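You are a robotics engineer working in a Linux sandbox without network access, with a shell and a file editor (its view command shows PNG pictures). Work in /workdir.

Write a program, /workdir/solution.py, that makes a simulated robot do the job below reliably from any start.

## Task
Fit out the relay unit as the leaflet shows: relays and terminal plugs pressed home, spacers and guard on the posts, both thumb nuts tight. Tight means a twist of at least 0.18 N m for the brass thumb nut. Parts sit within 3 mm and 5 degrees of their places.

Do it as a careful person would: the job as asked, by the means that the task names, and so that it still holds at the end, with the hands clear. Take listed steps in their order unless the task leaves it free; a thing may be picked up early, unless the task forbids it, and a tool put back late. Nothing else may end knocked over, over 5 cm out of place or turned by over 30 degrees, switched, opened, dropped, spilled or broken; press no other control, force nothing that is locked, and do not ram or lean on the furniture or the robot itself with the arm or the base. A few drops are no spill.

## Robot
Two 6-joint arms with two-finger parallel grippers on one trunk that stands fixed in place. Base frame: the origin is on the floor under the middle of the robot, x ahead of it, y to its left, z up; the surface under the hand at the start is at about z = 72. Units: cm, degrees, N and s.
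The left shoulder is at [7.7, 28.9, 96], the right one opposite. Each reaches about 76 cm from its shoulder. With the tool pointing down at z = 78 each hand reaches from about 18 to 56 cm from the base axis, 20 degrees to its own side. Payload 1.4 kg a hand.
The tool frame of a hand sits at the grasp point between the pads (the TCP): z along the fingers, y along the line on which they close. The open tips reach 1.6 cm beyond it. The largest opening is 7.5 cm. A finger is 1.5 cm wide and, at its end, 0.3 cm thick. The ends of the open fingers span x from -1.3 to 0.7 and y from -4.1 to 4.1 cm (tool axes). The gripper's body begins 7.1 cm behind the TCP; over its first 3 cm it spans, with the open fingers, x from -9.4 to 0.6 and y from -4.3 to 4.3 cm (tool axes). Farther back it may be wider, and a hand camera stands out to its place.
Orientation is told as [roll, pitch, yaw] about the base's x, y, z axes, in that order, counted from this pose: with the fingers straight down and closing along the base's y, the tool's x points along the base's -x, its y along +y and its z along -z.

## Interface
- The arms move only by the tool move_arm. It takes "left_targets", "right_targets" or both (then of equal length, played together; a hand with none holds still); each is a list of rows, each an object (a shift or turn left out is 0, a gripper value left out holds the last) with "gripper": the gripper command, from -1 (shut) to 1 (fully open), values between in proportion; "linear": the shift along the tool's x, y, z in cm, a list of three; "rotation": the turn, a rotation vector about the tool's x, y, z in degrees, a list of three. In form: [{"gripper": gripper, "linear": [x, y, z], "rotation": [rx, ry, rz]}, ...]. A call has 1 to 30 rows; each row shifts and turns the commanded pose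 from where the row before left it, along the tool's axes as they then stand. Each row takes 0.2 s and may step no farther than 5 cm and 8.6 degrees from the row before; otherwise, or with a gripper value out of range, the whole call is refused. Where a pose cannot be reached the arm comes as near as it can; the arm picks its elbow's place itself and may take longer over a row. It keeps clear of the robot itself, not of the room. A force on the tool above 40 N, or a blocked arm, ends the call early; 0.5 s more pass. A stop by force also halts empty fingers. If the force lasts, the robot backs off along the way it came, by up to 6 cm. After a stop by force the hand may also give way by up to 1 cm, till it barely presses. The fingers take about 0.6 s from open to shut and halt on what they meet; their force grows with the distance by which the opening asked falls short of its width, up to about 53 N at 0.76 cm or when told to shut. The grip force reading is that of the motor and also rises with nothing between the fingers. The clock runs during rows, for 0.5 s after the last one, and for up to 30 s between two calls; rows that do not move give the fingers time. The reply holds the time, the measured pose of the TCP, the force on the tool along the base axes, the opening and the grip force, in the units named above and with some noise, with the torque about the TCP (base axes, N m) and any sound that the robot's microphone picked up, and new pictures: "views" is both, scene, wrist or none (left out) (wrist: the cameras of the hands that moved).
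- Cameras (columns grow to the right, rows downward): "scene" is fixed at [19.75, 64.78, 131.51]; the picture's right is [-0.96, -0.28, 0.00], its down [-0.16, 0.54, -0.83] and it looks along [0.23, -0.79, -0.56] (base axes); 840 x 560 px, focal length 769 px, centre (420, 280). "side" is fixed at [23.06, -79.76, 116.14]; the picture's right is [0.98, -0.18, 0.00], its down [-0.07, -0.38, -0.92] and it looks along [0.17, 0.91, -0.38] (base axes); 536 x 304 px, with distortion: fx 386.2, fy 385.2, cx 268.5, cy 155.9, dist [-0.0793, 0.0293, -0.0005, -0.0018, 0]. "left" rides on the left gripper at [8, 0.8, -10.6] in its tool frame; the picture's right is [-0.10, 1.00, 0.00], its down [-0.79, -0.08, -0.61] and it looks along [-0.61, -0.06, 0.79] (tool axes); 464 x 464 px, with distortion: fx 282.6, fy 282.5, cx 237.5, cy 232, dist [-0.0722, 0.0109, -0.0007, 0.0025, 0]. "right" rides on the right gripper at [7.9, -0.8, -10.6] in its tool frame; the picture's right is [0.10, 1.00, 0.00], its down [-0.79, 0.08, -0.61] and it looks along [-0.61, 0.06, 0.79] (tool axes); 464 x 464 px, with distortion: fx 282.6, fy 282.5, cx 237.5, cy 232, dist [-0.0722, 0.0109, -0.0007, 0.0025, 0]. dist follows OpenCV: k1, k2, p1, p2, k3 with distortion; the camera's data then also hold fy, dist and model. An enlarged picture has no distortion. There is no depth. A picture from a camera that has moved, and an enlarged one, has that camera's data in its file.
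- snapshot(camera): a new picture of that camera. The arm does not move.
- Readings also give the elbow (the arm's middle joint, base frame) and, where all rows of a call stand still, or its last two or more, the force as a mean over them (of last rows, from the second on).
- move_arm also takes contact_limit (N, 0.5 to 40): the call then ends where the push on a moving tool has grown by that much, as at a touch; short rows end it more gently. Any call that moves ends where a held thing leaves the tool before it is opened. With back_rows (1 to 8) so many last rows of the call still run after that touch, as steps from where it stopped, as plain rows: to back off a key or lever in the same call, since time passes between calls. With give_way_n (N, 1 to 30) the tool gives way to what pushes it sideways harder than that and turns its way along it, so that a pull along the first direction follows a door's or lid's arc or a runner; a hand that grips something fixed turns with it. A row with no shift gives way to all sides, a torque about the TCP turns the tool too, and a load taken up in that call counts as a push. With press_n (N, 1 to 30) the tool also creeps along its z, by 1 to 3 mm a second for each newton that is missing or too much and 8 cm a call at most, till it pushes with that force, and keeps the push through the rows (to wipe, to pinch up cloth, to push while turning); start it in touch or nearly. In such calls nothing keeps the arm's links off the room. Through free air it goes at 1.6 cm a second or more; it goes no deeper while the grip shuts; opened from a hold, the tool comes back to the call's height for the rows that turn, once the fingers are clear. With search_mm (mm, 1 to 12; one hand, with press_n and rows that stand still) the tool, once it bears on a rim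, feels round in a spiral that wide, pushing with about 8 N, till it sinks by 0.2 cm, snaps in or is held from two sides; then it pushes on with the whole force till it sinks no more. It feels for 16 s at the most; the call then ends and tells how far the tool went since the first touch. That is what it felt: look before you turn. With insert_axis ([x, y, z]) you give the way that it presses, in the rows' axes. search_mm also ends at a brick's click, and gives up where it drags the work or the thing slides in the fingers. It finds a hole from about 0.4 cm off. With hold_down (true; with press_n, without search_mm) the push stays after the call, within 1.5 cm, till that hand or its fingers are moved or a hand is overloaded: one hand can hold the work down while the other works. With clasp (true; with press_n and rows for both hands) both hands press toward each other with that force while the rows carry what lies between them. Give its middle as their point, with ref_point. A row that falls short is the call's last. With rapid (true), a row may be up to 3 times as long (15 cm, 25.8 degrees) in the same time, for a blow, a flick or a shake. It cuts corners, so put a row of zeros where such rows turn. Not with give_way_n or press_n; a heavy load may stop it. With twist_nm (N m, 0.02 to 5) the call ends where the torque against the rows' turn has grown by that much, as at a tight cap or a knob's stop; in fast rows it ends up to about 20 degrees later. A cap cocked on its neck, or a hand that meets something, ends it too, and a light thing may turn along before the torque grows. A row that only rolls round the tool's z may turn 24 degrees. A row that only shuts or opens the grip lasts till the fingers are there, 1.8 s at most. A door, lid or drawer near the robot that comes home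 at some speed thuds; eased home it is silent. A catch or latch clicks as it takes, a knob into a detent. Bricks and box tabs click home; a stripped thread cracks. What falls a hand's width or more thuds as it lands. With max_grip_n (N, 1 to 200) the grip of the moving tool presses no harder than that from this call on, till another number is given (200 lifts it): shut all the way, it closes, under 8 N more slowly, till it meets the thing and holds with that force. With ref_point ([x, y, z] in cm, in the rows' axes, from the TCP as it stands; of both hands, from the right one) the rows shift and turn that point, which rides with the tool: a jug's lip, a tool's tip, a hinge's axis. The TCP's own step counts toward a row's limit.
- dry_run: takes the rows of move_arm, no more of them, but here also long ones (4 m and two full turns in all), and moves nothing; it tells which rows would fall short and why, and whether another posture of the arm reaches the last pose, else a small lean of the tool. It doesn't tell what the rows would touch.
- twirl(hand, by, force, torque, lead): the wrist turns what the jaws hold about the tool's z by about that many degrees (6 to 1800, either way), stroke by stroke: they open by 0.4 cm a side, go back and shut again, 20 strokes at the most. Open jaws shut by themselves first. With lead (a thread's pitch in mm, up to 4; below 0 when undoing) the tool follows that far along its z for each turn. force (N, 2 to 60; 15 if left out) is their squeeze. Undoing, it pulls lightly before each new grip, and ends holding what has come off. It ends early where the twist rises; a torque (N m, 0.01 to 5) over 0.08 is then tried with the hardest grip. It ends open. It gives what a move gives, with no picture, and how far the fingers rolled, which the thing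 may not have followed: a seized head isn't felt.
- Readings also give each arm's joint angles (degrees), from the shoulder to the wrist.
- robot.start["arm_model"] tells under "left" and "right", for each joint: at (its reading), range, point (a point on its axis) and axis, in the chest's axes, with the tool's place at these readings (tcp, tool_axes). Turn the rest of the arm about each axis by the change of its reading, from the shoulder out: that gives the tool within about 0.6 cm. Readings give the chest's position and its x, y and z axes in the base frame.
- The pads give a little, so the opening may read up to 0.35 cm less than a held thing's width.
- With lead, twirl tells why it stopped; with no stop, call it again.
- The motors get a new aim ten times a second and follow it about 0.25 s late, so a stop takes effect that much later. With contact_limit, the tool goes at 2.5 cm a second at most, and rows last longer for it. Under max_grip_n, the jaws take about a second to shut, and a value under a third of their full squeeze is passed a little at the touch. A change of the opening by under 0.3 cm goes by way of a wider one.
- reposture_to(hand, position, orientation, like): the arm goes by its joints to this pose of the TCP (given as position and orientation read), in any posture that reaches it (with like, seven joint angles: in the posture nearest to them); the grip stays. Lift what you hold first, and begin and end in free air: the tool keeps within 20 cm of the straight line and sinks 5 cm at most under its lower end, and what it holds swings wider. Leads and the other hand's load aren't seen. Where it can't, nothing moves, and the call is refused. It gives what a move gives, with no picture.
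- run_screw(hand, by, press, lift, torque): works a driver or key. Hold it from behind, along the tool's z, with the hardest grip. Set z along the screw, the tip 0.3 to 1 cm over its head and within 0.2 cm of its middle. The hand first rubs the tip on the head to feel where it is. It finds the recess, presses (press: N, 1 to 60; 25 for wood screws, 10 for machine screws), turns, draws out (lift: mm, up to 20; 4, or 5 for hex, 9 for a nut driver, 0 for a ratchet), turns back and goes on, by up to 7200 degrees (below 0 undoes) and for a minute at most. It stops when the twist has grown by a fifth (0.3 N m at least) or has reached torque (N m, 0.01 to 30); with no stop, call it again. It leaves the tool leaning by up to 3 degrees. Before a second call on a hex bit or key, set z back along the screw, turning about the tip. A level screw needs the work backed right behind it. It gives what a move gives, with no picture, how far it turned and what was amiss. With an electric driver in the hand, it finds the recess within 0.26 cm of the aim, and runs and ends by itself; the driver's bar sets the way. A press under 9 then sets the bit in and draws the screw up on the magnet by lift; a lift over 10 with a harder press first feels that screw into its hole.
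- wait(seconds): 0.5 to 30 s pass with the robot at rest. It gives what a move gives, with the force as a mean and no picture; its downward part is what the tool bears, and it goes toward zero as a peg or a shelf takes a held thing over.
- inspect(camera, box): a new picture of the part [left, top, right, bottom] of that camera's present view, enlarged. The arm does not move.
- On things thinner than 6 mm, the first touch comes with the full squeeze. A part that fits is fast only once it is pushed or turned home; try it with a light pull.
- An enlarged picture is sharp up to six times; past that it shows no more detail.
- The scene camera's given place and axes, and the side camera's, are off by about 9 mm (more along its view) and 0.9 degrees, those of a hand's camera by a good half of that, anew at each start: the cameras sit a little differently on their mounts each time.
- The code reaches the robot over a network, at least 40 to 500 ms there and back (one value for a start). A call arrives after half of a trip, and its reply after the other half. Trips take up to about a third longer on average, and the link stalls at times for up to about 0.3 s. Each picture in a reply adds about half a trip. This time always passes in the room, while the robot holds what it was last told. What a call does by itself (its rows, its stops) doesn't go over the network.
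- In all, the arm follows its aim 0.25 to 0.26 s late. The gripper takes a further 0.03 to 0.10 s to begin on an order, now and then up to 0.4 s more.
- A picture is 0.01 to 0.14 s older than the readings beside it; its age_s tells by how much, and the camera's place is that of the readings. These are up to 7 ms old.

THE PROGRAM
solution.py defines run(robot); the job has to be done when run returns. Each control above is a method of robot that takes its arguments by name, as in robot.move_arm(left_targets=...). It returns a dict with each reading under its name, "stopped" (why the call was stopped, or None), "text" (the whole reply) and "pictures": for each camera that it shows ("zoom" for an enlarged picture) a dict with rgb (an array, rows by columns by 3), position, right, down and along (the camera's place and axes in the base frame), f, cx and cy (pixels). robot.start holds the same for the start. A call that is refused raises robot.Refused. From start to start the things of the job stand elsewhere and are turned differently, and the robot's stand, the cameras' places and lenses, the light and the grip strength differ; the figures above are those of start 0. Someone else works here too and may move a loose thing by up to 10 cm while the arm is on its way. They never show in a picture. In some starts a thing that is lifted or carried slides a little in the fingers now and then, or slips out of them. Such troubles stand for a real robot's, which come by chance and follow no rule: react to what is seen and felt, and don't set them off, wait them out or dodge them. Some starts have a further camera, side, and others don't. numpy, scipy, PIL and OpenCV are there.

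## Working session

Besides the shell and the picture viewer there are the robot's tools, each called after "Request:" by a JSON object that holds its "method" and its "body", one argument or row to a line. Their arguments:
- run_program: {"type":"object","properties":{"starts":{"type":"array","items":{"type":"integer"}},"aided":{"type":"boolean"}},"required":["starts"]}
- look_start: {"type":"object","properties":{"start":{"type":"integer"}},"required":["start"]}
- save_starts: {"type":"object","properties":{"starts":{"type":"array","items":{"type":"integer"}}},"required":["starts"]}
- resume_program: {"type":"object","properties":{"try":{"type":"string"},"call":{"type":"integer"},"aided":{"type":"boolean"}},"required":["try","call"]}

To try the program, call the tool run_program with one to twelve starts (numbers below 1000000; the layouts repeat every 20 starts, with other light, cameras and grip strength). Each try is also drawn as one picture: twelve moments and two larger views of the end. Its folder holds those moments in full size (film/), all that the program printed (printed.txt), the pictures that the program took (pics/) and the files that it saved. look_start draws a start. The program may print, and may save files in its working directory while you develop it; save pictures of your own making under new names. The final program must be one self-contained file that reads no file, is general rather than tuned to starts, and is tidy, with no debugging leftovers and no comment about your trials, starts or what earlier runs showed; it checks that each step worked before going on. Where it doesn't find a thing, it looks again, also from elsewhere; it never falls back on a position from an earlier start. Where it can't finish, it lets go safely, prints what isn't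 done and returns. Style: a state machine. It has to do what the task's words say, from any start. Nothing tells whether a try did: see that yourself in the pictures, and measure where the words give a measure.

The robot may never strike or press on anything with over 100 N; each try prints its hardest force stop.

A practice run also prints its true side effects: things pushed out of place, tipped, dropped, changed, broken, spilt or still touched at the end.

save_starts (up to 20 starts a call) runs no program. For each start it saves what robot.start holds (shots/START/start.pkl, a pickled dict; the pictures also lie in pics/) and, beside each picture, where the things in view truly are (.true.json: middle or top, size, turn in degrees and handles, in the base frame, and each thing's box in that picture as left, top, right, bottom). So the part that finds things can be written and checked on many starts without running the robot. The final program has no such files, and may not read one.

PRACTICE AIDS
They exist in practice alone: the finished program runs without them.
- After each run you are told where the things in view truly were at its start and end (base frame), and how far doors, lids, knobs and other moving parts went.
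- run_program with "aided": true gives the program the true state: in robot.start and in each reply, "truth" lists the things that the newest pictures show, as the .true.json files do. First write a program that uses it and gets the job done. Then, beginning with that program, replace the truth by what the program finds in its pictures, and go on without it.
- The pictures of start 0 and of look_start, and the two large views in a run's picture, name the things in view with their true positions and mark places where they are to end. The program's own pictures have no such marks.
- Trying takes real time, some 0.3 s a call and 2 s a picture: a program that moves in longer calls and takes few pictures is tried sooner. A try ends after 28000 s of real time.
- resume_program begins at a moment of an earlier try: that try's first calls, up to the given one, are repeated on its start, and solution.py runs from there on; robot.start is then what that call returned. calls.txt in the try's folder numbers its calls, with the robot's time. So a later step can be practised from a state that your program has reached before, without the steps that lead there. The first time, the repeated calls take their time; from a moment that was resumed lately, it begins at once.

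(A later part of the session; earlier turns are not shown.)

```bash
cd /workdir; cat src/g1_bench.py src/g2_finder.py src/f_space.py
```

```text
# ----------------------------------------------------------------- the bench

class Bench:
    """The arms and what is known of the things on the table."""

    POSTS = [circle(POST_X, y, POST_Z, 0.25, 8) for y in POST_YS]
    PEGS = [box_corners(0.7, 1.3, y - 0.3, y + 0.3, BOARD_Z, 1.5) for y in (11.45, 16.45)]
    GUARD_RESTS = [box_corners(-14.8, -7.8, y - 0.45, y + 0.45, BOARD_Z, 0.15) for y in (-13.5, -20.5)]

    def __init__(self, robot):
        self.robot = robot
        self.arms = [Arm(robot, 'right'), Arm(robot, 'left')]
        self.kinds = list_kinds()
        self.fixture, self.unit, self.panel = unit_shape(board=True), unit_shape(), leaflet_shape()
        self.place, self.leaflet = np.eye(4), shift(7, -3, TABLE_Z)
        self.parts = []
        self.active, self.ready = None, False

    def space(self, without=None):
        solids = [box_corners(*BOARD, TABLE_Z, BOARD_Z)] + self.PEGS + self.GUARD_RESTS
        solids += [apply(self.place, corners) for corners in [corners for corners, _ in self.unit.solids] + self.POSTS]
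        return Space(solids + [part.outline(0.5 * part.rough) for part in self.parts if part is not without], self.leaflet)

    def obstruct(self, view, without=None, unit_too=True):
        """Marks in a picture what the known things hide."""
        view.obstruct(self.panel, self.leaflet)
        if unit_too:
            view.obstruct(self.unit, self.place)
        for part in self.parts:
            if part is not without:
                view.obstruct(part.kind.shape, part.T)
        return view

    def mount(self, part, seat):
        """Notes that a part is fitted; one that has no play counts to the unit's shape from now on."""
        part.seat, part.T = seat, self.place @ seat
        if part.kind.snug:
            self.unit = Shape().include(self.unit, np.eye(4)).include(part.kind.shape, seat, 0.5).finish()

    def move_unit(self, place):
        """Notes that the unit has slid on the board, with all that is fitted to it."""
        self.place = pose(p=place[:3, 3] * (1, 1, 0)) @ turn(EZ, rotation_vector(place)[2])
        for part in self.parts:
            if part.seat is not None:
                part.T = self.place @ part.seat

    # -- moving about

    def park(self, arm):
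        rest = arm.kinematics.joints(tool_pose((27, 43 * arm.sign, 100), -arm.sign * 5))
        if abs(arm.q - rest).max() > 3:
            self.travel(arm, arm.calibration.tool(rest), arm.OPEN)
        if self.active is arm:
            self.active = None

    def back_off(self):
        """Loosens the working hand's grip and lifts it straight up."""
        arm = self.active
        if arm:
            arm.relax()
            arm.grip(arm.width + 0.9)
            poses = pose(p=np.outer(np.arange(0, 8, 0.5), EZ)) @ arm.tool
            merit = np.minimum(self.space().clearance(arm, poses, arm.OPEN), 2.5) + np.minimum(arm.reach(poses), 0)
            arm.move(poses[merit.argmax()])

    def use(self, arm):
        """Only one arm is over the table at a time."""
        if self.active not in (arm, None):
            self.park(self.active)
        self.active = arm

    def travel(self, arm, goal, opening=None, load=None, space=None):
        """Takes the tool to a pose in free air, over everything on the way. A load is given as points in the tool frame.

        The fingers open as the move begins, or at its end where they have no room before.
        """
        space = space or self.space()
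        if opening and space.clearance(arm, arm.tool, opening) < min(space.clearance(arm, arm.tool, arm.width) - 0.1, 0.3):
            say('opens late', space.clearance(arm, arm.tool, opening), space.clearance(arm, arm.tool, arm.width))
            self.travel(arm, goal, load=load, space=space)
            return arm.grip(opening)
        start, end = arm.goal, arm.calibration.joints(goal)
        best = None
        for stretch, lift in [(stretch, lift) for stretch in (0, 12, 24) for lift in (0, 3, 6, 10, 15, 22)]:
            detour = np.array([0, lift - stretch / 3, -stretch, lift + stretch * 2 / 3, 0, 0])
            raised = [np.clip(q + detour, arm.kinematics.low + 2, arm.kinematics.high - 2) for q in (start, end)]
            stops = [start] + raised * int(detour.any()) + [end]
            path = np.concatenate([arm.joint_way(a, b, 1.0) for a, b in zip(stops, stops[1:])])
            tools = arm.calibration.tool(path)
            room = space.clearance(arm, tools, max(arm.width, opening or 0))
            if load is not None:
                room = np.minimum(room, space.distance(apply(tools, load)).min(-1))
            away = np.minimum(*(norm(tools[:, :3, 3] - T[:3, 3]) for T in (arm.tool, goal)))
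            margin = (room - np.minimum(0.1 + 0.25 * away, 2.0)).min()
            if best is None or margin > best[0] + 0.05:
                best = margin, stops
            if margin > 0:
                break
        say('travel margin %.2f stops %d' % (best[0], len(best[1])))
        path = np.concatenate([arm.joint_way(a, b) for a, b in zip(best[1], best[1][1:])])
        path = np.r_[path[:-1], np.linspace(np.r_[[start], path][-2], end, 4)[1:]]
        if not arm.follow(path, opening, 0.8):
            raise Setback('the %s arm was held up on its way' % arm.side)

    def viewpoint(self, arm, point, distance, yaw=None, lean=0.0, space=None):
        """A reachable tool pose that has the point in the clear part of the picture, and how far it is off the wish."""
        space = space or self.space()
        bearing = arm.bearing(point)
        wished = bearing / 2 if yaw is None else yaw
        yaws, leans, far = (a.ravel() for a in np.meshgrid(bearing + np.arange(-105, 106, 15.0), np.arange(-20, 46, 5.0),
                                                           distance * np.array([1, 0.85, 1.2])))
        tools = pose(rotation(np.outer(yaws, EZ)) @ rotation(np.outer(leans, -EY)) @ POINTING_DOWN)
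        sight = apply(arm.calibration.mount, np.outer(far, unit((0, -0.27, 1))))
        tools[:, :3, 3] = point - (tools[:, :3, :3] @ sight[..., None])[..., 0]
        cost = abs((yaws - wished + 180) % 360 - 180) / 30 + abs(leans - lean) / 10 + abs(far / distance - 1) * 6
        order = np.argsort(cost)
        order = order[arm.reach(tools[order]) > 4][:150]
        if len(order):
            order = order[space.clearance(arm, tools[order], arm.OPEN, 3) > 1.8]
        return (tools[order[0]], cost[order[0]]) if len(order) else (None, np.inf)

    # -- finding the unit

    def sight_unit(self, arm, view, start=None):
        """Fits the unit in a picture and improves the arm's calibration with it."""
        twists = arm.calibration.doubt(arm.q)
        if start is None:
            fit = refit(self.fixture, [view], np.eye(4), twists)
        else:
            fit = Fit(self.fixture, [view], start, np.eye(4), twists, (12, 8, 5, 3, 2.5))
        if fit.support < 0.45 or fit.match < 0.4 or fit.seen < 60:
            return None
        view.T = inverse(fit.T) @ view.T
        arm.calibration.add(arm.q, view.T, fit.information)
        return fit

    def search_unit(self, arm, view):
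        """Finds the unit in a picture without knowing where it stands."""
        grid = pose(p=[(x, y, 0) for x in np.arange(-15, 16, 1.5) for y in np.arange(-18, 19, 1.5)])
        starts = grid[np.argsort(-colour_match(self.fixture, [view], grid, 500)[0])[:4]]
        twists = [spread(T, view.T[:3, 3], np.eye(3), (1.5, 1.5, 1.0), (2.5, 2.5, 3)) for T in starts]
        poses, merits = anneal(self.fixture, [view], starts, twists, 9, 90, 600)
        return self.sight_unit(arm, view, poses[merits.argmax()])

    def calibrate(self, arm):
        """Looks at the unit from above and from close by. Returns the pictures from above."""
        self.use(arm)
        for x, y, z, yaw in ((39, 10, 95, -15), (34, 0, 98, -20), (42, 20, 92, -45), (34, 20, 98, 0)):
            lookout = arm.kinematics.joints(tool_pose((x, y * arm.sign, z), yaw * arm.sign))
            arm.follow(arm.joint_way(arm.goal, lookout), arm.OPEN)
            view = arm.look()
            if self.search_unit(arm, view):
                break
        else:
            raise Setback('the unit is not seen')
        views = [view]
        for x, y, distance, yaw, lean in ((-11, 6, 32, -20, -5), (-9, 17, 32, 0, -5), (3, 15, 30, -10, 5), (0, 0, 22, -60, 10),
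                                          (0, 0, 19, 0, 30), (0, 0, 22, 30, 20)):
            tool, _ = self.viewpoint(arm, np.array([x, y * arm.sign, 0.0]), distance, yaw * arm.sign, lean)
            if tool is not None:
                self.travel(arm, tool)
                views.append(arm.look())
                self.sight_unit(arm, views[-1])
        if not arm.find_mount(views):
            raise Setback('the fingers are not seen')
        return views

    def find_unit(self, views):
        """Checks that the unit stands where it did, and looks for it all over the board where it does not."""
        def fit_at(T):
            fits = [refit(self.unit, [view], T, np.diag([0.5, 0.5, 0.2, 0.4, 0.4, 3]))
                    for view in views if view.shows(apply(inverse(view.T), T[:3, 3]), 60)[1]]
            return max(fits, key=lambda fit: fit.support, default=None)

        fit = fit_at(self.place)
        if fit is None or fit.support < 0.5:
            grid = pose(p=[(x, y, 0) for x in np.arange(-14, 8, 1.5) for y in np.arange(-14, 15, 1.5)])
            grid = np.concatenate([grid @ turn(EZ, yaw) for yaw in range(-60, 61, 10)])
            fit = fit_at(grid[colour_match(self.unit, views, grid, 150)[0].argmax()])
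        say('  find unit', fit and (untwist(fit.T), fit.support))
        if fit and fit.support > 0.5 and (np.array(gap(fit.T, self.place)) > (0.8, 2)).any():
            self.move_unit(fit.T)

    def find_leaflet(self, views):
        grid = pose(p=[(x, y, TABLE_Z) for x in np.arange(7, 15, 0.7) for y in np.arange(-12, 6, 0.7)])
        grid = np.concatenate([grid @ turn(EZ, yaw) for yaw in (-3, -1, 1, 3)])
        explained, covered, _ = colour_match(self.panel, views, grid)
        start = grid[(explained / (covered + 0.1 * covered.mean())).argmax()]
        twists = np.diag([0.6, 0.6, 0.02, 0.1, 0.3, 2.5])
        start = Fit(self.panel, views, start, start, twists, (9, 6, 4, 3)).T
        fits = [Fit(self.panel, views, T, T, twists, (6, 4, 3)) for T in start @ pose(p=np.outer(np.arange(-5, 5.1, 1.0), EY))]
        fit = max(fits, key=lambda fit: fit.support + 0.5 * fit.match)
        if fit.support > 0.4:
            self.leaflet = fit.T
        say('leaflet', untwist(fit.T), 'sup %.2f match %.2f' % (fit.support, fit.match))
        return fit.support > 0.4


# ------------------------------------------------------------- finding parts

class Finder:
    """Finds the loose parts in pictures from above, and tells from close by how one of them lies."""

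    CELL = 0.3
    ORDER = ('metal', 'yellow', 'orange', 'green', 'blue', 'brass', 'pale')
    TURNS = [Rotation.create_group(name).as_matrix() for name in 'OOII']

    def __init__(self, bench):
        self.bench = bench
        self.mistakes = []

    def peaks(self, kind, views, space):
        """Places on the ground over which the pictures agree on the kind's colour."""
        x0, x1, y0, y1 = TABLE
        x1 = min(x1, self.bench.leaflet[0, 3] + 9)
        grid = np.stack(np.meshgrid(np.arange(x0, x1, self.CELL), np.arange(y0, y1, self.CELL), 0.0), -1)[:, :, 0]
        grid[..., 2] = space.ground(grid)
        points = grid + EZ * (1.5 if kind.name in ('relay', 'guard') else 0.8)
        total = count = 0.0
        for view in views:
            u, seen = view.shows(apply(inverse(view.T), points), 1)
            u = (u * 0.5).astype(int)
            total, count = total + seen * np.maximum(view.mask(kind.colour)[u[..., 1], u[..., 0]], 0), count + seen
        blur = 2.0 if kind.name == 'guard' else 0.35
        evidence = cv2.GaussianBlur((total / (count + 0.5)).astype(np.float32), (0, 0), blur / self.CELL)
        top = (evidence == cv2.dilate(evidence, np.ones((9, 9)))) & (evidence > 0.15)
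        return grid[top][np.argsort(-evidence[top])]

    def guess(self, kind, views, ground, count, tilt):
        """The pose near a place on the ground whose colours match best."""
        shape = kind.shape
        starts = np.concatenate([pose(p=ground + (x, y, 0)) @ kind.lying(30) for x in (-0.9, 0, 0.9) for y in (-0.9, 0, 0.9)])
        if kind.name == 'guard':
            starts = np.concatenate([shift(z=BOARD_Z + z - ground[2]) @ starts for z in (0, 1.2)])
        merits = colour_match(shape, views, starts, 150)[0].reshape(-1, len(kind.lying(30)))
        starts = starts.reshape(*merits.shape, 4, 4)[merits.argmax(0), np.arange(merits.shape[1])]
        starts = starts[np.argsort(-merits.max(0))[:count]]
        loose = max(0.5, shape.radius / 4)
        twists = [spread(T, apply(T, shape.centre), np.eye(3), (loose, loose, 0.25), (tilt, tilt, 15)) for T in starts]
        poses, merits = anneal(shape, views, starts, twists, 7, 50, 200)
        return poses[merits.argmax()]

    def spot(self, kind, views, ground):
        """The likeliest part near a place."""
        centre = ground + EZ
        views = [view for view in views if view.shows(apply(inverse(view.T), centre))[1]] or views
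        views = sorted(views, key=lambda view: angle_between(view.T[:3, 3] - centre, EZ))[:7]
        return Part(kind, self.guess(kind, views, ground, 6, 6))

    def merit(self, part, views):
        """How well the pictures bear a part out; little where they hardly show its place."""
        shape = part.kind.shape
        nudges = np.array([(x, y, 0) for x in (-0.3, 0, 0.3) for y in (-0.3, 0, 0.3)])
        matches = np.array([colour_match(shape, [view], pose(p=nudges @ view.T[:3, :3].T) @ part.T, 400) for view in views])
        explained, covered = matches[:, 0].max(1).sum(), matches[:, 1].mean(1).sum()
        mistaken = sum(other.kind is part.kind and norm(other.centre - part.centre) < 1.5 for other in self.mistakes)
        return explained / (covered + shape.spot_area.sum() / 4 / 35 ** 2) - 0.25 * mistaken

    def list_parts(self, views):
        """Replaces what is known of the loose parts by what these pictures show, with any strong look-alikes."""
        bench = self.bench
        known = [part for part in bench.parts if part.seat is None]
        bench.parts = [part for part in bench.parts if part.seat is not None]
        space = bench.space()
        for view in views:
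            bench.obstruct(view).keep_to_table()
            view.discount_background(bench.leaflet)
        for kind in sorted(bench.kinds, key=lambda kind: self.ORDER.index(kind.colour)):
            missing = len(kind.seats) - sum(part.kind is kind for part in bench.parts)
            if not missing:
                continue
            found = [self.spot(kind, views, place) for place in self.peaks(kind, views, space)[:3 * missing + 2]]
            for count in range(min(missing + 2, len(found))):
                merits = [self.merit(part, views) for part in found]
                say('spots', kind.name, ' '.join('%.2f %s' % (merit, part.centre.round(1)) for merit, part in zip(merits, found)))
                if max(merits) < (0.03 if count < missing else 0.38):
                    break
                part = found.pop(np.argmax(merits))
                part = next((old for old in known if old.kind is kind and not old.rough and old not in bench.parts
                             and norm(old.centre - part.centre) < 1), part)
                bench.parts.append(part)
                for view in views:
                    view.blank(part.outline(0.5))

    def leads(self, kind, views):
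        """Places on the unit where a part that has dropped may lie."""
        bench, covers = self.bench, [view.cover.copy() for view in views]
        fitted = [part for part in bench.parts if part.seat is not None]
        space = bench.space()
        for view in views:
            view.obstruct(bench.panel, bench.leaflet)
            view.discount_background(bench.leaflet)
            view.obstruct(bench.unit, bench.place)
            for part in fitted:
                view.obstruct(part.kind.shape, part.T)
        places = self.peaks(kind, views, space)
        places = places[(abs(apply(inverse(bench.place), places)[:, :2]) < (8, 11)).all(1)]
        found = [self.spot(kind, views, place) for place in places[:10]]
        found = [part for part in found if all(norm(part.centre - other.centre) > 1.2 for other in fitted)]
        ranked = sorted(((self.merit(part, views), part) for part in found), key=lambda pair: -pair[0])
        say('leads', kind.name, ' '.join('%.2f %s' % (merit, part.centre.round(1)) for merit, part in ranked))
        for view, cover in zip(views, covers):
            view.cover = cover
        return [part for merit, part in ranked[:3] if merit > 0.05]

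    def survey(self, round_number=0):
        """Looks over the whole table with both arms, from other angles in each round."""
        bench, views = self.bench, []
        turned = (0, 35, -35)[round_number % 3]
        for arm in sorted(bench.arms, key=lambda arm: arm is not bench.active):
            bench.use(arm)
            space = bench.space()
            for x, y, yaw, lean in ((-13, 4, -30, -5), (-12, 19, 10, -5), (1, 15, 0, 0), (10, 22, -40, 5), (4, 4, -20, 0)):
                point = np.array([x, y * arm.sign - 3, -1.0])
                tool, _ = bench.viewpoint(arm, point, 30, (yaw + turned) * arm.sign, lean, space)
                if tool is not None:
                    bench.travel(arm, tool, arm.OPEN, space=space)
                    views.append(arm.look())
        return views

    def fuse(self, shape, views, T):
        """Fits a pose in each picture alone, since the cameras are not placed exactly, and averages the fits."""
        centre = apply(T, shape.centre)
        twists = spread(T, centre, np.eye(3), [0.2] * 3, [4] * 3)
        slack = spread(T, centre, np.eye(3), [0.08] * 3, [0.4] * 3)
        fits = [refit(shape, [view], T, twists, 5, 50) for view in views]
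        weights = [np.linalg.inv(np.linalg.inv(fit.information + 1e-4 * np.eye(6)) + slack @ slack.T) * fit.support ** 2
                   for fit in fits]
        pull = sum(W @ untwist(inverse(T) @ fit.T) for W, fit in zip(weights, fits))
        T = T @ twist(np.linalg.solve(sum(weights) + np.linalg.inv(twists @ twists.T), pull))
        seen = np.array([fit.seen for fit in fits]) + 1e-9
        support, match = np.array([(fit.support, fit.match) for fit in fits]).T @ seen / seen.sum()
        return T, support * min(seen.sum() / 120, 1), match, sum(fit.explained for fit in fits)

    def candidates(self, kind, views, first, T, turns):
        """Fits of the part that begin at a first pose, and at another one turned every way."""
        shape, starts = kind.shape, [first]
        for other in T @ kind.turned(turns):
            if all(kind.gap(other, start)[1] > 25 for start in starts[1:]):
                starts.append(other)
        twists = [spread(T, apply(T, shape.centre), np.eye(3), [0.3] * 3, [8] * 3) for T in starts]
        poses, merits = anneal(shape, views, starts, twists, 7, 50, 300)
        order = np.argsort(-merits)[:8]
        return [self.fuse(shape, views, T) for T in poses[order[merits[order] >= merits.max() - 0.3 * abs(merits.max())]]]

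    def identify(self, part, views, space):
        """How a part lies: its pose, how well that fits, and by how much it beats the poses that look alike."""
        kind, first, fits = part.kind, part.T, []
        T = self.guess(kind, views, np.r_[part.centre[:2], space.ground(part.centre)], 14, 12)
        for turns in self.TURNS:
            fits += self.candidates(kind, views, first, T, turns)
            covered = max(colour_match(kind.shape, views, fits[0][0])[1], 1e-9)
            merits = [support + explained / covered for _, support, _, explained in fits]
            T, support, match, _ = fits[np.argmax(merits)]
            if match < 0.2 or (support > 0.7 and turns is not self.TURNS[0]):
                break
            first = T
        rival = max([merit for merit, fit in zip(merits, fits) if kind.gap(T, fit[0])[1] > 40], default=0.0)
        return T, support, match, max(merits) - rival

    def settle(self, kind, T, space):
        """Levels a pose that is all but lying on level ground."""
        centre = apply(T, kind.shape.centre)
        if kind.round and angle_between(T[:3, 2], EZ * T[2, 2]) > 6:
            T = T @ turn(EZ, np.arctan2(-T[2, 1], -T[2, 0]) / RAD)
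        for rest in kind.rests:
            up = T[:3, :3] @ rest[2, :3]
            level = pose(p=centre) @ pose(swing(up, EZ)) @ pose(p=-centre) @ T
            ground = space.ground(centre)
            ground = min((TABLE_Z, BOARD_Z), key=lambda z: abs(z - ground))
            height = apply(level, kind.hull)[:, 2].min() - ground
            if angle_between(up, EZ) < 5 and abs(height) < 0.45:
                on_end = kind.round and abs(rest[2, 2]) > 0.9
                return pose(p=(*centre[:2], ground)) @ rest if on_end else shift(z=-height) @ level
        return T

    def examine(self, part):
        """Looks at a part from several sides till its pose is clear. Tells whether it is there."""
        bench, kind = self.bench, part.kind
        space, ground = bench.space(), bench.space(part)
        side = bench.arms[0].calibration.in_base(part.centre)[1]
        arm = bench.active if bench.active and side * bench.active.sign > -6 else bench.arms[int(side > 0)]
        bench.use(arm)
        bearing = arm.bearing(part.centre) + (0, 25, -25)[part.troubles % 3]
        views, found = [], False
        for yaw, lean in ((-40, 15), (40, 15), (100, 25), (-100, 25), (0, -15)):
            tool, _ = bench.viewpoint(arm, part.centre, 18 + 1.2 * kind.shape.radius, bearing + yaw * arm.sign, lean, space)
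            if tool is None:
                continue
            bench.travel(arm, tool, arm.OPEN, space=space)
            views.append(bench.obstruct(arm.look(part.centre, kind.shape.radius + 1.6), part))
            views[-1].discount_background(bench.leaflet)
            if len(views) > 1:
                T, support, match, lead = self.identify(part, views, ground)
                found = support > (0.64 if kind.colour in COLOURLESS else 0.45) and match > 0.35
                say('examine', kind.name, [v.n for v in views], untwist(T), 'sup %.2f match %.2f lead %.2f' % (support, match, lead))
                if found:
                    part.T, part.rough = self.settle(kind, T, ground), False
                if (found and lead > 0.1) or (not found and (match < 0.2 or len(views) > 2)):
                    break
        if not found:
            self.mistakes.append(part)
        return found


# ---------------------------------------------------------------- free space

def hand_balls():
    """Balls that fill the hand, as centres in the tool frame, radii, and the side each moves to as it opens."""
    levels = np.array([1.55, 1.15, 0.7, 0.2, -0.4, -1.1, -2.0, -3.0, -4.1, -5.2, -6.5])
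    backs = np.interp(-levels, (-1.6, 3.5, 4.6, 5.2), (-0.55, -5.3, -7.0, -9.5))
    outers = np.interp(-levels, (-1.6, 1.1, 4.5, 5.3), (0.27, 0.76, 2.15, 2.4))
    balls = []
    for z, back, outer in zip(levels, backs, outers):
        spacing = np.interp(-z, (-1.6, 1.0, 5.0), (0.4, 0.6, 1.3))
        for x in np.linspace(back, 0.58, int((0.58 - back) / spacing) + 2):
            for y in np.linspace(0, outer, int(outer / spacing + 1.4)) if z < 0.5 else (outer - 0.05,):
                balls += [(x, side * y, z, np.interp(-z, (-1.0, 2.0, 5.0), (0.03, 0.15, 0.45)), side) for side in (-1, 1)]
    balls += [(x, y, -7.3, 1.0, 0) for x in np.linspace(-9, 0, 6) for y in np.linspace(-4, 4, 6)]
    balls += [(x, y, -12.4, 1.6 if x > 7 else 0.8, 0) for x in (2, 4, 6, 8.2) for y in (-1.2, 1.2)]
    balls += [(x, y, z, 1.0, 0) for x, y, _ in circle(-4.4, 0, 0, 3, 8) for z in (-11, -15)]
    balls = np.array(balls)
    return balls[:, :3], balls[:, 3], balls[:, 4]


HAND_CENTRES, HAND_RADII, HAND_SIDES = hand_balls()


def hand_points(opening):
    return HAND_CENTRES + np.outer(HAND_SIDES, EY) * opening / 2


def box_corners(x0, x1, y0, y1, z0, z1):
    return np.r_[rectangle(x0, x1, y0, y1, z0), rectangle(x0, x1, y0, y1, z1)]


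class Space:
    """Distances to whatever stands on the table, and to the leaflet."""

    CELL = 0.15
    LOW = np.array([-27.0, -39.0, TABLE_Z])
    SIZE = np.array([320, 480, 84])

    def __init__(self, solids, leaflet):
        self.from_work = inverse(leaflet)
        levels = np.zeros(self.SIZE[:2], np.uint8)
        for corners in sorted(solids, key=lambda corners: corners[:, 2].max()):
            cells = (corners - self.LOW) / self.CELL
            outline = cv2.convexHull(np.round(cells[:, 1::-1] * 16).astype(np.int32))
            cv2.fillConvexPoly(levels, outline, round(max(cells[:, 2].max(), 0)), shift=4)
        self.heights = levels * self.CELL + TABLE_Z
        self.squares = np.full(np.roll(self.SIZE, 1), 255, np.uint8)
        done = 0
        for top in np.unique(levels):
            flat = cv2.distanceTransform((levels < top).astype(np.uint8), cv2.DIST_L2, 5)
            flat = np.minimum(np.maximum(flat - 0.3, 0) ** 2, 255).astype(np.uint8)
            for z in range(done, min(int(top) + 16, self.SIZE[2])):
                cv2.min(self.squares[z], cv2.add(flat, max(z - int(top), 0) ** 2), self.squares[z])
            done = int(top) + 1

    def cells(self, points):
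        return np.moveaxis(np.clip((points - self.LOW) / self.CELL + 0.5, 0, self.SIZE - 1).astype(int), -1, 0)

    def ground(self, points):
        x, y, _ = self.cells(points)
        return self.heights[x, y]

    def floor_room(self, points):
        """The level distance to the nearest thing that stands higher than the board."""
        x, y, _ = self.cells(points)
        return cv2.distanceTransform((self.heights < BOARD_Z + 0.25).astype(np.uint8), cv2.DIST_L2, 5)[x, y] * self.CELL

    def from_leaflet(self, points):
        x, y, z = np.moveaxis(apply(self.from_work, points), -1, 0)
        run, _, rise = unit(LEAFLET_TOP)
        return np.maximum(np.maximum(run * z - rise * x, abs(y) - LEAFLET_WIDTH / 2), z - LEAFLET_TOP[2]) - 0.4

    def distance(self, points):
        """The distance to the nearest thing; inside one, the depth under its top, as a negative number."""
        x, y, z = self.cells(points)
        squares = self.squares[z, x, y]
        outside = np.where(squares == 255, 9, np.sqrt(squares.astype(np.float32)) * self.CELL)
        return np.minimum(np.where(squares == 0, np.minimum(points[..., 2] - self.heights[x, y], 0), outside),
                          self.from_leaflet(points))

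    def clearance(self, arm, tools, opening, every=1):
        """The least gap between the hand and anything else, for each tool pose."""
        balls = hand_points(opening)[::every]
        read, joints, axes = arm.kinematics.chain(arm.calibration.joints(tools))
        x, y, z = np.moveaxis(apply(read, balls), -1, 0)
        trunk = np.maximum(x - np.interp(z, (88, 92), (17.2, 15.9)), abs(y) - 42)
        motor = apply(arm.calibration.frame(arm.calibration.x), joints[..., 4, :] + 7 * axes[..., 4, :])
        return np.minimum((np.minimum(self.distance(apply(tools, balls)), trunk) - HAND_RADII[::every]).min(-1),
                          self.from_leaflet(motor) - 4.2)
```

```bash
cd /workdir; cat src/c_vision.py src/e_arm.py; cat dev/hook.py dev/main.py
```

```text
# -------------------------------------------------------------------- vision

def above(x, level, width):
    return np.clip((x - level) / width, -1, 1)


def below(x, level, width):
    return np.clip((level - x) / width, -1, 1)


def all_of(*tests):
    return np.minimum.reduce(tests)


# Each colour is a test, from -1 to 1, on log(red / green), log(blue / green) and the log brightness,
# all relative to the gripper's grey.
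COLOURS = {
    'yellow': lambda r, b, v: all_of(below(b, -0.55, 0.12), below(r + 0.1 * b, 0.22, 0.06), above(r, -0.15, 0.1)),
    'brass': lambda r, b, v: all_of(below(b, -0.48, 0.08), below(r + 0.3 * b, 0.14, 0.06), above(r, -0.1, 0.1)),
    'tarnish': lambda r, b, v: np.maximum(COLOURS['brass'](r, b, v), np.minimum(below(v, 0.3, 0.3), below(b, 0, 0.1)) * 0.5),
    'orange': lambda r, b, v: all_of(above(r + 0.2 * b, 0.25, 0.07), below(b, -0.1, 0.1)),
    'red': lambda r, b, v: all_of(above(r, 0.28, 0.12), above(b + 0.5 * r, -0.35, 0.1)),
    'green': lambda r, b, v: all_of(below(r, -0.3, 0.12), below(b - 0.36 * r, -0.04, 0.06)),
    'circuit': lambda r, b, v: all_of(below(r, -0.14, 0.08), below(b, 0.0, 0.06)),
    'blue': lambda r, b, v: all_of(above(b + 0.2 * r, 0.215, 0.035), below(r, -0.1, 0.1)),
    'wood': lambda r, b, v: all_of(below(b, -0.14, 0.08), above(b, -0.55, 0.1), above(r, -0.03, 0.06), below(r, 0.3, 0.06)),
    'table': lambda r, b, v: all_of(above(b, 0.1, 0.05), below(r, -0.14, 0.06), below(b + 0.2 * r, 0.215, 0.035)),
    'pale': lambda r, b, v: all_of(below(np.hypot(r, b), 0.2, 0.06), above(v, 0.22, 0.2)),
    'metal': lambda r, b, v: all_of(below(np.hypot(r + 0.03, b - 0.04), 0.19, 0.06), above(v, 0.1, 0.2)),
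    'grey': lambda r, b, v: below(np.hypot(r, b), 0.27, 0.1),
    'dark': lambda r, b, v: all_of(below(v, 0.3, 0.25), below(np.hypot(r, b), 0.35, 0.15)),
    'black': lambda r, b, v: all_of(below(v, 0.0, 0.3), below(np.hypot(r, b), 0.35, 0.12)),
}
COLOURLESS = ('pale', 'metal')


def log_colour(rgb):
    return np.log(rgb.astype(np.float32) + 12)


class View:
    """An undistorted picture with its camera's pose and a depth map of what is known to be in the way."""

    COARSE = 4

    def __init__(self, picture, T, grey):
        self.rgb, self.T, self.grey = picture['rgb'], T, grey
        self.f, self.c = picture['f'], np.array([picture['cx'], picture['cy']]) - 0.5
        self.size = np.array(self.rgb.shape[1::-1])
        self.cover = np.zeros(self.size[::-1] // self.COARSE + 1, np.float32)
        self.masks, self.tone = {}, None

    def project(self, points):
        """Pixels for points in the camera's frame."""
        return points[..., :2] * (self.f / np.maximum(points[..., 2:], 0.1)) + self.c

    def pixels(self, points):
        return self.project(apply(inverse(self.T), points))

    def rays(self, pixels):
        flat = (np.asarray(pixels, float) - self.c) / self.f
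        return np.concatenate([flat, np.ones(flat.shape[:-1] + (1,))], -1)

    def at_height(self, pixels, z):
        rays = self.rays(pixels) @ self.T[:3, :3].T
        return self.T[:3, 3] + rays * ((z - self.T[2, 3]) / np.minimum(rays[..., 2], -1e-3))[..., None]

    def obstruct(self, shape, T):
        """Notes that a shape hides what lies behind it."""
        M = inverse(self.T) @ T
        for corners, planes in shape.solids:
            X = apply(M, corners)
            if X[:, 2].max() < 1:
                continue
            cells = self.project(X) / self.COARSE
            (u0, v0), (u1, v1) = np.clip([cells.min(0) - 2, cells.max(0) + 2], 0, self.cover.shape[::-1]).astype(int)
            if u1 > u0 and v1 > v0:
                rays = self.rays((np.stack(np.meshgrid(np.arange(u0, u1), np.arange(v0, v1)), -1) + 0.5) * self.COARSE)
                normals = planes[:, :3] @ M[:3, :3].T
                slope = rays @ normals.T
                depth = (normals @ M[:3, 3] - planes[:, 3] + 0.06) / np.where(slope == 0, 1e-9, slope)
                enter, leave = np.where(slope < 0, depth, 0.1).max(-1), np.where(slope >= 0, depth, 1e3).min(-1)
                patch = self.cover[v0:v1, u0:u1]
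                patch[:] = np.maximum(patch, np.where(enter < leave, 1 / enter, 0))

    def blank(self, corners):
        """Takes the outline of these points out of the picture."""
        X = apply(inverse(self.T), corners)
        if X[:, 2].min() > 1:
            outline = cv2.convexHull(np.round((self.project(X) / self.COARSE - 0.5) * 16).astype(np.int32))
            cv2.fillConvexPoly(self.cover, outline, 1, shift=4)

    def discount_background(self, leaflet):
        """Takes no grey or white that is seen against the floor or the leaflet for a part."""
        rows, columns = self.mask('pale').shape
        pixels = np.stack(np.meshgrid(np.arange(columns), np.arange(rows)), -1) * 2
        x, y, _ = np.moveaxis(self.at_height(pixels, TABLE_Z), -1, 0)
        pale = (x < TABLE[0]) | (x > TABLE[1]) | (y < TABLE[2]) | (y > TABLE[3])
        M, normal = inverse(leaflet) @ self.T, np.cross(LEAFLET_TOP, EY)
        rays = self.rays(pixels) @ M[:3, :3].T
        _, y, z = np.moveaxis(M[:3, 3] - rays * (M[:3, 3] @ normal / np.minimum(rays @ normal, -1e-3))[..., None], -1, 0)
        pale |= (abs(y) < LEAFLET_WIDTH / 2 + 0.9) & (z > -0.3) & (z < LEAFLET_TOP[2])
        for colour in COLOURLESS:
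            self.mask(colour)[pale] = np.minimum(self.mask(colour)[pale], 0)

    def keep_to_table(self):
        """Leaves out what is seen against known things."""
        self.cover[cv2.dilate((self.cover > 0).astype(np.uint8), np.ones((3, 3))) > 0] = 1

    def shows(self, points, border=4):
        """Pixels of points in the camera's frame, and which of them are in the picture and not covered."""
        u = self.project(points)
        inside = np.clip(u, border, self.size - 1 - border)
        cell = (inside * (1 / self.COARSE)).astype(int)
        free = self.cover[cell[..., 1], cell[..., 0]] * (points[..., 2] - 0.25) < 1
        return inside, free & (inside[..., 0] == u[..., 0]) & (inside[..., 1] == u[..., 1]) & (points[..., 2] > 1)

    def mask(self, colour):
        """A colour's test for every other pixel."""
        if colour not in self.masks:
            small = cv2.resize(self.rgb, None, fx=0.5, fy=0.5, interpolation=cv2.INTER_AREA)
            red, green, blue = np.moveaxis(log_colour(small) - self.grey, -1, 0)
            test = COLOURS[colour](red - green, blue - green, np.maximum(np.maximum(red, green), blue))
            self.masks[colour] = cv2.GaussianBlur(test.astype(np.float32), (0, 0), 0.6).astype(np.float16)
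        return self.masks[colour]

    def edges(self, u, across, reach):
        """Edges along short lines through the pixels u: at each half pixel, the contrast of an edge there and its offset."""
        steps = np.arange(-reach - 1.5, reach + 1.51, 0.5)
        grid = u[:, None] + steps[:, None] * across[:, None]
        along = (across[:, ::-1] * (-1.2, 1.2))[:, None]
        if self.tone is None:
            self.tone = np.sqrt(self.rgb.astype(np.float32) + 8) * 16
        profile = sum(cv2.remap(self.tone, (grid + k * along).astype(np.float32), None, cv2.INTER_LINEAR,
                                borderMode=cv2.BORDER_REPLICATE) for k in (-1, 0, 1))
        slope = norm(profile[:, 4:] + profile[:, 3:-1] - profile[:, 1:-3] - profile[:, :-4]) / 9
        before, here, after = slope[:, :-2], slope[:, 1:-1], slope[:, 2:]
        offsets = steps[3:-3] + 0.5 * np.clip(0.5 * (before - after) / np.minimum(before - 2 * here + after, -1e-6), -1, 1)
        return here * ((here >= before) & (here > after)), offsets


def spread(T, pivot, axes, shifts, turns):
    """Own-frame twists of a pose: one for each shift along and turn about the given axes through the pivot."""
    axes = T[:3, :3].T @ axes
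    lever = np.cross(apply(inverse(T), pivot), axes.T).T * RAD
    return np.block([[axes, lever], [np.zeros((3, 3)), axes]]) * np.r_[shifts, turns]


def colour_match(shape, views, poses, count=None):
    """For each pose, how much of the pictures its colours explain, how much it covers, and how much of that tells."""
    spots, normals = shape.spot[:count], shape.spot_normal[:count]
    area = shape.spot_area[:count] * len(shape.spot) / len(spots)
    explained = covered = telling = 0
    for view in views:
        M = inverse(view.T) @ poses
        X, eye = apply(M, spots), inverse(M)[..., :3, 3]
        u, seen = view.shows(X, 1)
        facing = np.maximum(eye @ normals.T - (spots * normals).sum(1), 0)
        size = area * facing * seen / np.maximum(X[..., 2], 1) ** 3
        u = (u * 0.5).astype(int)
        tests = np.stack([view.mask(colour) for colour in shape.colours])[shape.spot_colour[:count], u[..., 1], u[..., 0]]
        explained, covered = explained + (size * tests).sum(-1), covered + size.sum(-1)
        telling = telling + (size * (tests != 0)).sum(-1)
    return explained, covered, telling


def anneal(shape, views, starts, twists, rounds, tries, count):
    """Moves each start by random mixes of its twists to where the colours match best."""
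    random = np.random.default_rng(1)
    starts, twists = np.asarray(starts), np.asarray(twists)
    mean = np.zeros((len(starts), 1, 6))
    scale = np.tile(np.eye(6), (len(starts), 1, 1))
    worth = 0.004 * colour_match(shape, views, starts, count)[1].mean()
    for _ in range(rounds):
        z = mean + random.normal(size=(len(starts), tries, 6)) @ scale
        z[:, :1] = mean
        poses = starts[:, None] @ twist(z @ np.swapaxes(twists, 1, 2))
        merit = np.array([colour_match(shape, views, row, count)[0] for row in poses]) - worth * (z * z).sum(-1)
        order = np.argsort(-merit, axis=1)
        elite = np.take_along_axis(z, order[:, :max(6, tries // 7), None], 1) - mean
        variance = np.swapaxes(elite, 1, 2) @ elite / elite.shape[1]
        mean = mean + elite.mean(1, keepdims=True)
        scale = np.swapaxes(np.linalg.cholesky(0.6 * variance + 0.25 * np.swapaxes(scale, 1, 2) @ scale), 1, 2)
    best = np.arange(len(starts)), order[:, 0]
    return poses[best], merit[best]


class Outline:
    """The points on the edges of a shape at T that the pictures show."""

    def __init__(self, shape, views, T):
        self.views, rows = [], []
        for view in views:
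            M = inverse(view.T) @ T
            eye = inverse(M)[:3, 3]
            a, b = (shape.edge_normals * unit(eye - shape.edge)).sum(-1)
            sharp = (np.maximum(a, b) > 0.12) & ((np.minimum(a, b) > 0.06) | (np.minimum(a, b) < 0))
            X = apply(M, shape.edge)
            u, seen = view.shows(X)
            k = np.flatnonzero(seen & np.where(shape.blended, a * b < 0, sharp))
            k = k[~shape.hides(shape.edge[k], eye)]
            if len(k) > 5:
                across = unit(view.project(X[k] + 0.01 * shape.tangent[k] @ M[:3, :3].T) - u[k])[:, ::-1] * (-1, 1)
                normals = np.c_[across * view.f, -((u[k] - view.c) * across).sum(1)] / X[k, 2:] @ view.T[:3, :3].T
                self.views.append((view, u[k], across))
                rows.append((shape.edge[k], shape.edge_weight[k], normals, view.T[:3, 2] / X[k, 2:], view.T[:3, 3] + 0 * X[k]))
        if rows:
            self.points, self.share, self.normals, self.depths, self.eyes = map(np.concatenate, zip(*rows))
            self.weight = self.share * 4 / max(1, self.share.sum() / 40)

    def edges(self, reach):
        return map(np.concatenate, zip(*(view.edges(u, across, reach) for view, u, across in self.views)))

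    def misses(self, T, offsets=0.0):
        """By how many pixels each point, with the shape at T, misses an edge at that offset, and the slopes of that."""
        normals = self.normals - self.depths * np.reshape(offsets, (-1, 1))
        own = normals @ T[:3, :3]
        return ((apply(T, self.points) - self.eyes) * normals).sum(1), np.c_[own, np.cross(self.points, own) * RAD]


def edge_strength(contrast):
    return np.clip((contrast - 2.5) / 10, 0, 1)


class Fit:
    """A pose that lays a shape's edges on those in the pictures, near a prior pose with the given twists."""

    def __init__(self, shape, views, start, prior, twists, reaches=(7, 4, 3, 2.5)):
        self.T, self.support, self.seen, self.information = start, 0.0, 0, np.zeros((6, 6))
        whiten = np.linalg.inv(twists)
        for reach in reaches:
            outline = Outline(shape, views, self.T)
            if not outline.views:
                break
            contrast, offsets = outline.edges(reach)
            merit = np.minimum(contrast, 14 + 0.15 * contrast) * np.exp(-(offsets / reach) ** 2)
            best = np.arange(len(merit)), merit.argmax(1)
            strength = edge_strength(contrast[best])
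            for k in range(4):
                miss, J = outline.misses(self.T, offsets[best])
                weight = outline.weight * strength / (1 + (miss * (3 + k) / reach) ** 2) ** 2
                self.information = J.T @ (J * weight[:, None])
                pull = J.T @ (weight * miss) + whiten.T @ whiten @ untwist(inverse(prior) @ self.T)
                self.T = self.T @ twist(-np.linalg.solve(self.information + whiten.T @ whiten, pull))
            self.seen = outline.share.sum()
            self.support = (outline.share * strength * (abs(miss) < 1.2)).sum() / self.seen
        self.surprise = norm(whiten @ untwist(inverse(prior) @ self.T))
        self.explained, self.covered, telling = colour_match(shape, views, self.T) if shape.spots else (0.0, 0.0, 0.0)
        self.match = (self.explained + 0.05 * self.covered) / (telling + 0.1 * self.covered + 1e-9)

    def plausible(self, support, match):
        """Edges that fit very well count even where the colours tell little, as in glare."""
        return self.support > support + 0.3 * (self.match < match)


def edge_search(shape, views, prior, twists):
    """Lets many poses round a prior slide onto the nearest edges. Returns the best two, with their merits."""
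    outline = Outline(shape, views, prior)
    if not outline.views:
        return []
    J = outline.misses(prior)[1] @ twists
    reach = int(np.clip(3 * np.percentile(norm(J), 80), 8, 60))
    strength = edge_strength(next(outline.edges(reach))).astype(np.float32)
    products, rows = (J[:, :, None] * J[:, None]).reshape(-1, 36), np.arange(len(J))
    z = np.random.default_rng(0).normal(size=(160, 6)) * np.linspace(0, 2, 160)[:, None]
    for blur in (5, 4, 3, 2, 1.5, 1.2, 1, 1):
        steps = np.arange(-3 * blur, 3 * blur + 0.1, 0.5)[None]
        near, pull = (cv2.filter2D(strength, -1, np.exp(-0.5 * (steps / blur) ** 2) * factor, borderType=cv2.BORDER_CONSTANT)
                      for factor in (1, steps))
        cells = rows, np.clip(2 * (z @ J.T + reach) + 0.5, 0, 4 * reach).astype(int)
        hit = np.minimum(near[cells], 1)
        weight = outline.weight * hit / blur ** 2
        step = (weight * pull[cells] / (near[cells] + 1e-3)) @ J - z
        z = z + np.linalg.solve((weight @ products).reshape(-1, 6, 6) + np.eye(6), step[..., None])[..., 0]
    merits, found = hit @ outline.share / outline.share.sum() - 0.004 * (z * z).sum(1), []
    for _ in range(2):
        best = merits.argmax()
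        found.append((merits[best], prior @ twist(twists @ z[best])))
        merits[((z - z[best]) @ J.T).std(1) < 1.5] = -1
    return found


def refit(shape, views, prior, twists, rounds=6, tries=80):
    """The best fit near a prior pose, after a search by edges and that many rounds of a search by colour."""
    found = [(merit, variant, T) for variant in shape.variants for merit, T in edge_search(variant, views, prior, twists)]
    found = sorted(found, key=lambda entry: -entry[0])[:3]
    fits = [Fit(variant, views, T, prior, twists, (4, 3, 2.5)) for _, variant, T in found]
    shape = found[0][1] if found else shape
    start = anneal(shape, views, [prior], [twists], rounds, tries, 400)[0][0] if rounds else prior
    fits.append(Fit(shape, views, start, prior, twists))
    scale = max(max(fit.covered for fit in fits), 1e-9)
    return max(fits, key=lambda fit: fit.support + 0.5 * fit.explained / scale - 0.004 * fit.surprise ** 2)


# ---------------------------------------------------------------------- arms

class Setback(Exception):
    """A step did not work out; the job goes on from a fresh look at the part, or from a survey of the table."""

    def __init__(self, what, survey=False):
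        super().__init__(what)
        self.survey = survey


class Arm:
    """One arm with its gripper and camera. Poses are true poses in the work frame."""

    FRICTION = np.array([0.12, 0.3, 0.08, 0.08, 0.15, 0.12])
    SOFTNESS = np.array([0.716, 0.716, 0.716, 5.73, 5.73, 5.73])
    OPEN = 7.5

    def __init__(self, robot, side):
        self.robot, self.side, self.sign = robot, side, 1 if side == 'left' else -1
        self.kinematics = Kinematics(robot.start, side)
        self.note(robot.start)
        self.goal, self.lead = self.q, np.zeros(6)
        picture = robot.start['pictures'][side]
        axes = Rotation.from_matrix(np.array([picture['right'], picture['down'], picture['along']]).T)
        mount = inverse(self.kinematics.tool(self.q)) @ pose(axes.as_matrix(), picture['position'])
        self.calibration = Calibration(self.kinematics, mount)
        self.lens = View(picture, np.eye(4), None)
        self.grey = np.median(log_colour(picture['rgb'][400:460, 150:310]), axis=(0, 1))

    def note(self, reply):
        self.reply = reply
        R = Rotation.from_euler('xyz', reply[self.side + '_orientation'], degrees=True).as_matrix()
        self.q = self.kinematics.joints(pose(R @ POINTING_DOWN, reply[self.side + '_position']))
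        self.width, self.force, self.torque = (reply[self.side + name] for name in ('_gripper_width', '_ft_force', '_torque'))

    @property
    def tool(self):
        return self.calibration.tool(self.q)

    def outward(self, points):
        """The level way from the shoulder to these points."""
        return (self.calibration.in_base(points) - self.kinematics.base)[..., :2]

    def bearing(self, point):
        x, y = self.outward(point)
        return np.arctan2(y, x) / RAD

    def reach(self, T, bend=12):
        """Degrees to spare on the joint that is nearest to its limit at these poses; the elbow is to keep some bend."""
        return self.kinematics.room(self.calibration.joints(T) - (0, 0, bend, 0, 0, 0))

    def send(self, rows, **options):
        self.heard = ''
        for first in range(0, len(rows), 30):
            self.note(self.robot.move_arm(**{self.side + '_targets': rows[first:first + 30]}, **options))
            self.heard += ' '.join(line for line in self.reply['text'].splitlines() if line.startswith('heard'))
            if self.reply['stopped'] or 'out of reach' in self.reply['text']:
                self.goal, self.lead = self.q, np.zeros(6)
                return False
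        return True

    def follow(self, path, opening=None, trust=0.5, **options):
        """Goes through joint readings, a row each, aiming ahead of every joint by its friction.

        That share of the miss which is trusted to last is made up for in the next move.
        """
        aim, rows = self.kinematics.tool(self.goal + self.lead), []
        for q in np.r_[self.joint_way(self.goal, path[0], 4, 8)[:-1], path]:
            step, self.goal = q - self.goal, q
            self.lead = self.lead + np.minimum(1, abs(step) / 0.15) * (np.sign(step) * self.FRICTION - self.lead)
            move = untwist(inverse(aim) @ self.kinematics.tool(q + self.lead))
            aim = aim @ twist(move)
            rows.append({'linear': move[:3].tolist(), 'rotation': move[3:].tolist()})
        if opening is not None:
            rows[0]['gripper'] = self.grip_command(opening)
        arrived = self.send(rows, **options)
        self.goal = self.goal + trust * (self.q - self.goal)
        return arrived

    def joint_way(self, start, end, pace=2.6, swing=7.0):
        """Joint readings, a row apart, straight through joint space."""
        poses = self.kinematics.tool(np.linspace(start, end, 21))
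        distance, angle = gap(poses[:-1], poses[1:])
        count = int(20 * max(distance.max() / pace, angle.max() / swing)) + 1
        return np.linspace(start, end, count + 1)[1:]

    def move(self, T, pace=1.0, **options):
        """Goes straight to a pose, easing into it."""
        start = self.calibration.tool(self.goal)
        distance, angle = gap(start, T)
        count = int(max(distance / pace, angle / 5)) + 3
        share = np.interp(np.arange(1, count + 1), (0, count - 2, count - 1, count), (0, count - 2, count - 1.45, count - 1.25))
        path = start @ twist(np.outer(share / share[-1], untwist(inverse(start) @ T)))
        return self.follow(self.calibration.joints(path), **options)

    def press(self, T, point, forces):
        """Aims each joint so far beyond a pose that the tool, held there, pushes at a point with these forces in turn."""
        q, kinematics = self.calibration.joints(T), self.kinematics
        aims = [np.clip(q + self.SOFTNESS * kinematics.torques(q, point, force), kinematics.low + 0.7, kinematics.high - 0.7)
                for force in forces]
        return self.follow(np.concatenate([self.joint_way(a, b, 0.4) for a, b in zip([self.goal] + aims, aims)]), trust=0)

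    def relax(self):
        """Takes the aim back to where the hand is, so that it presses on nothing."""
        self.follow(self.joint_way(self.goal, self.q, 0.7), trust=0)

    def grip_command(self, opening):
        return float(np.clip(2 * opening / self.OPEN - 1, -1, 1))

    def grip(self, opening, **options):
        self.send([{'gripper': self.grip_command(opening)}], **options)

    def look(self, point=None, radius=None):
        """A picture of the camera's whole view, or of the ball with this radius round a point."""
        camera, size = self.calibration.camera(self.q), self.lens.size
        box = [0, 0, *size]
        if point is not None:
            X = apply(inverse(camera), point)
            half = int(np.clip(self.lens.f * radius * norm(X) / max(X[2], 1) ** 2, size.min() / 12, size.min() / 2))
            u = self.lens.project(X) - self.lens.c
            u = self.lens.c + u / (1 + 0.065 * (u @ u) / self.lens.f ** 2)
            u = np.clip(u, half, size - half).astype(int)
            box = [*(u - half), *(u + half)]
        picture = self.robot.inspect(camera=self.side, box=[int(edge) for edge in box])['pictures']['zoom']
        view = View(picture, camera, self.grey)
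        view.obstruct(finger_shape(self.width), self.tool)
        return view

    def find_mount(self, views):
        """Measures the camera's place on the hand from the outline of the open fingers."""
        mean = np.minimum([view.rgb for view in views], 2 * np.exp(self.grey)).mean(0).astype(np.uint8)
        view = View({'rgb': mean, 'f': views[0].f, 'cx': views[0].c[0] + 0.5, 'cy': views[0].c[1] + 0.5},
                    self.calibration.mount, self.grey)
        fingers = finger_shape(self.width)
        fingers.solids = []
        twists = spread(np.eye(4), view.T[:3, 3], view.T[:3, :3], (0.4, 0.4, 0.8), [0.5] * 3)
        starts = twist(np.random.default_rng(0).normal(size=(24, 6)) @ twists.T)
        fit = max((Fit(fingers, [view], start, np.eye(4), twists, (20, 12, 7, 4, 3)) for start in starts),
                  key=lambda fit: fit.support)
        if fit.support > 0.7:
            self.calibration.fix_mount(inverse(fit.T) @ view.T)
        return fit.support > 0.7
import pickle,time,zlib
np.set_printoptions(precision=2,suppress=True,linewidth=220,formatter={'float':lambda x:f'{x:.2f}'})
LOG=open('log.pkl','ab');TXT=open('out.txt','a')
def say(*a): print(*a,file=TXT,flush=True)
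def keep(**k): pickle.dump(k,LOG);LOG.flush()
_look=Arm.look;NPIC=[0]
def look(self,point=None,radius=None):
    v=_look(self,point,radius);v.n=NPIC[0];NPIC[0]+=1
    keep(kind='pic',n=v.n,side=self.side,png=cv2.imencode('.png',v.rgb)[1],f=v.f,c=v.c,T=v.T,grey=v.grey,q=self.q,tool=self.tool,width=self.width,point=point,truth=self.reply.get('truth'))
    return v
Arm.look=look
_sight=Bench.sight_unit
def sight(self,arm,view,start=None):
    T0=view.T;t=time.process_time();f=_sight(self,arm,view,start)
    if f is None: say('pic',view.n,'UNIT NOT SEEN')
    else:
        say('pic',view.n,arm.side,'unit',untwist(f.T),'sup %.2f match %.2f seen %d surprise %.1f'%(f.support,f.match,f.seen,f.surprise),'cpu %.2f'%(time.process_time()-t))
        keep(kind='unit',n=view.n,side=arm.side,q=arm.q,camera=view.T,information=f.information)
    return f
Bench.sight_unit=sight
_mount=Arm.find_mount
def mount_(self,views):
    m=self.calibration.mount;ok=_mount(self,views);say('mount',ok,untwist(inverse(m)@self.calibration.mount),'x',self.calibration.x[:18]);keep(kind='mount',side=self.side,nominal=m,mount=self.calibration.mount);return ok
Arm.find_mount=mount_

def scene(b,arm,point,r=3.5,cam='scene'):
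    p=SCENE[cam];T=pose(np.array([p['right'],p['down'],p['along']]).T,p['position'])
    X=apply(inverse(T),arm.calibration.in_base(point));u=X[:2]/X[2]*p['f']+(p['cx'],p['cy']);h=r/X[2]*p['f']+18
    z=b.robot.inspect(camera=cam,box=[int(u[0]-h),int(u[1]-h),int(u[0]+h),int(u[1]+h)])['pictures']['zoom']
    keep(kind='scene',n=NPIC[0],png=cv2.imencode('.png',z['rgb'])[1]);say('scene pic',NPIC[0]);NPIC[0]+=1
import re,os
SCENE={}
def st(arm):
    t=' '.join(l for l in arm.reply['text'].split('\n') if not l.startswith(('left_','right_','chest','clock','truth')))
    t=re.sub(r"(left|right) joints allow[^]]*\]",'',t)
    return f"F {np.array(arm.reply[arm.side+'_ft_force'])} M {np.array(arm.reply[arm.side+'_torque'])} w {arm.width} "+t[:420]
class Counted:
    def __init__(s,robot,n=0): s.r=robot;s.n=n;s.start=robot.start;s.Refused=robot.Refused
    def __getattr__(s,k):
        if k.startswith('__') or k=='r': raise AttributeError(k)
        f=getattr(s.r,k)
        def g(**a):
            s.n+=1;return f(**a)
        return g
    def __getstate__(s): return {'n':s.n}
class Pk(pickle.Pickler):
    def reducer_override(s,o):
        if isinstance(o,type) and o.__name__ in globals() and globals()[o.__name__] is o and o.__module__!='builtins' and not o.__module__.startswith('scipy'): return (eval,('__import__("builtins").SOL[%r]'%o.__name__,))
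        return NotImplemented
import builtins;builtins.SOL=globals()
def checkpoint(robot,state,tag):
    with open(f'cp{robot.n}.pkl','wb') as f: Pk(f).dump((robot,state,SCENE,NPIC[0]))
    say('checkpoint',robot.n,tag)
def restore(robot,path):
    c,state,sc,n=pickle.load(open(path,'rb'));c.__init__(robot,c.n);SCENE.update(sc);NPIC[0]=n;return c,state
def begin(robot):
    keep(kind='start',start={k:v for k,v in robot.start.items() if k!='pictures'})
    SCENE.update({k:{a:x for a,x in p.items() if a!='rgb'} for k,p in robot.start['pictures'].items()});return Counted(robot)

_send=Arm.send
def send_(self,rows,**o):
    g,l=self.goal,self.lead;ok=_send(self,rows,**o);r=self.reply
    keep(kind='move',side=self.side,rows=rows,options=o,goal=g,lead=l,q=self.q,F=r[self.side+'_ft_force'],M=r[self.side+'_torque'],ok=ok,width=self.width,heard=self.heard,clock=r['clock'],ff=r[self.side+'_finger_force'])
    return ok
Arm.send=send_
Space.__getstate__=lambda s:{'z':zlib.compress(pickle.dumps(s.__dict__),1)}
Space.__setstate__=lambda s,d:s.__dict__.update(pickle.loads(zlib.decompress(d['z'])))
T_BEGIN=time.time();WALL,MAXSET=6000,4
def mark(job,state):
    if state.name in('CHOOSE','SURVEY','INSERT','SCREW','RECOVER') and not os.environ.get('NOCP'): checkpoint(job.bench.robot,(job,state.name),state.name)
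    if time.time()-T_BEGIN>WALL or job.setbacks>MAXSET: raise SystemExit('dev limit')
def run(robot):
    import traceback
    try: Job(begin(robot)).run()
    except SystemExit: say('DEV LIMIT')
    except Exception: say(traceback.format_exc());raise
    say('cpu %.0f wall %.0f'%(time.process_time(),time.time()-T_BEGIN))
```

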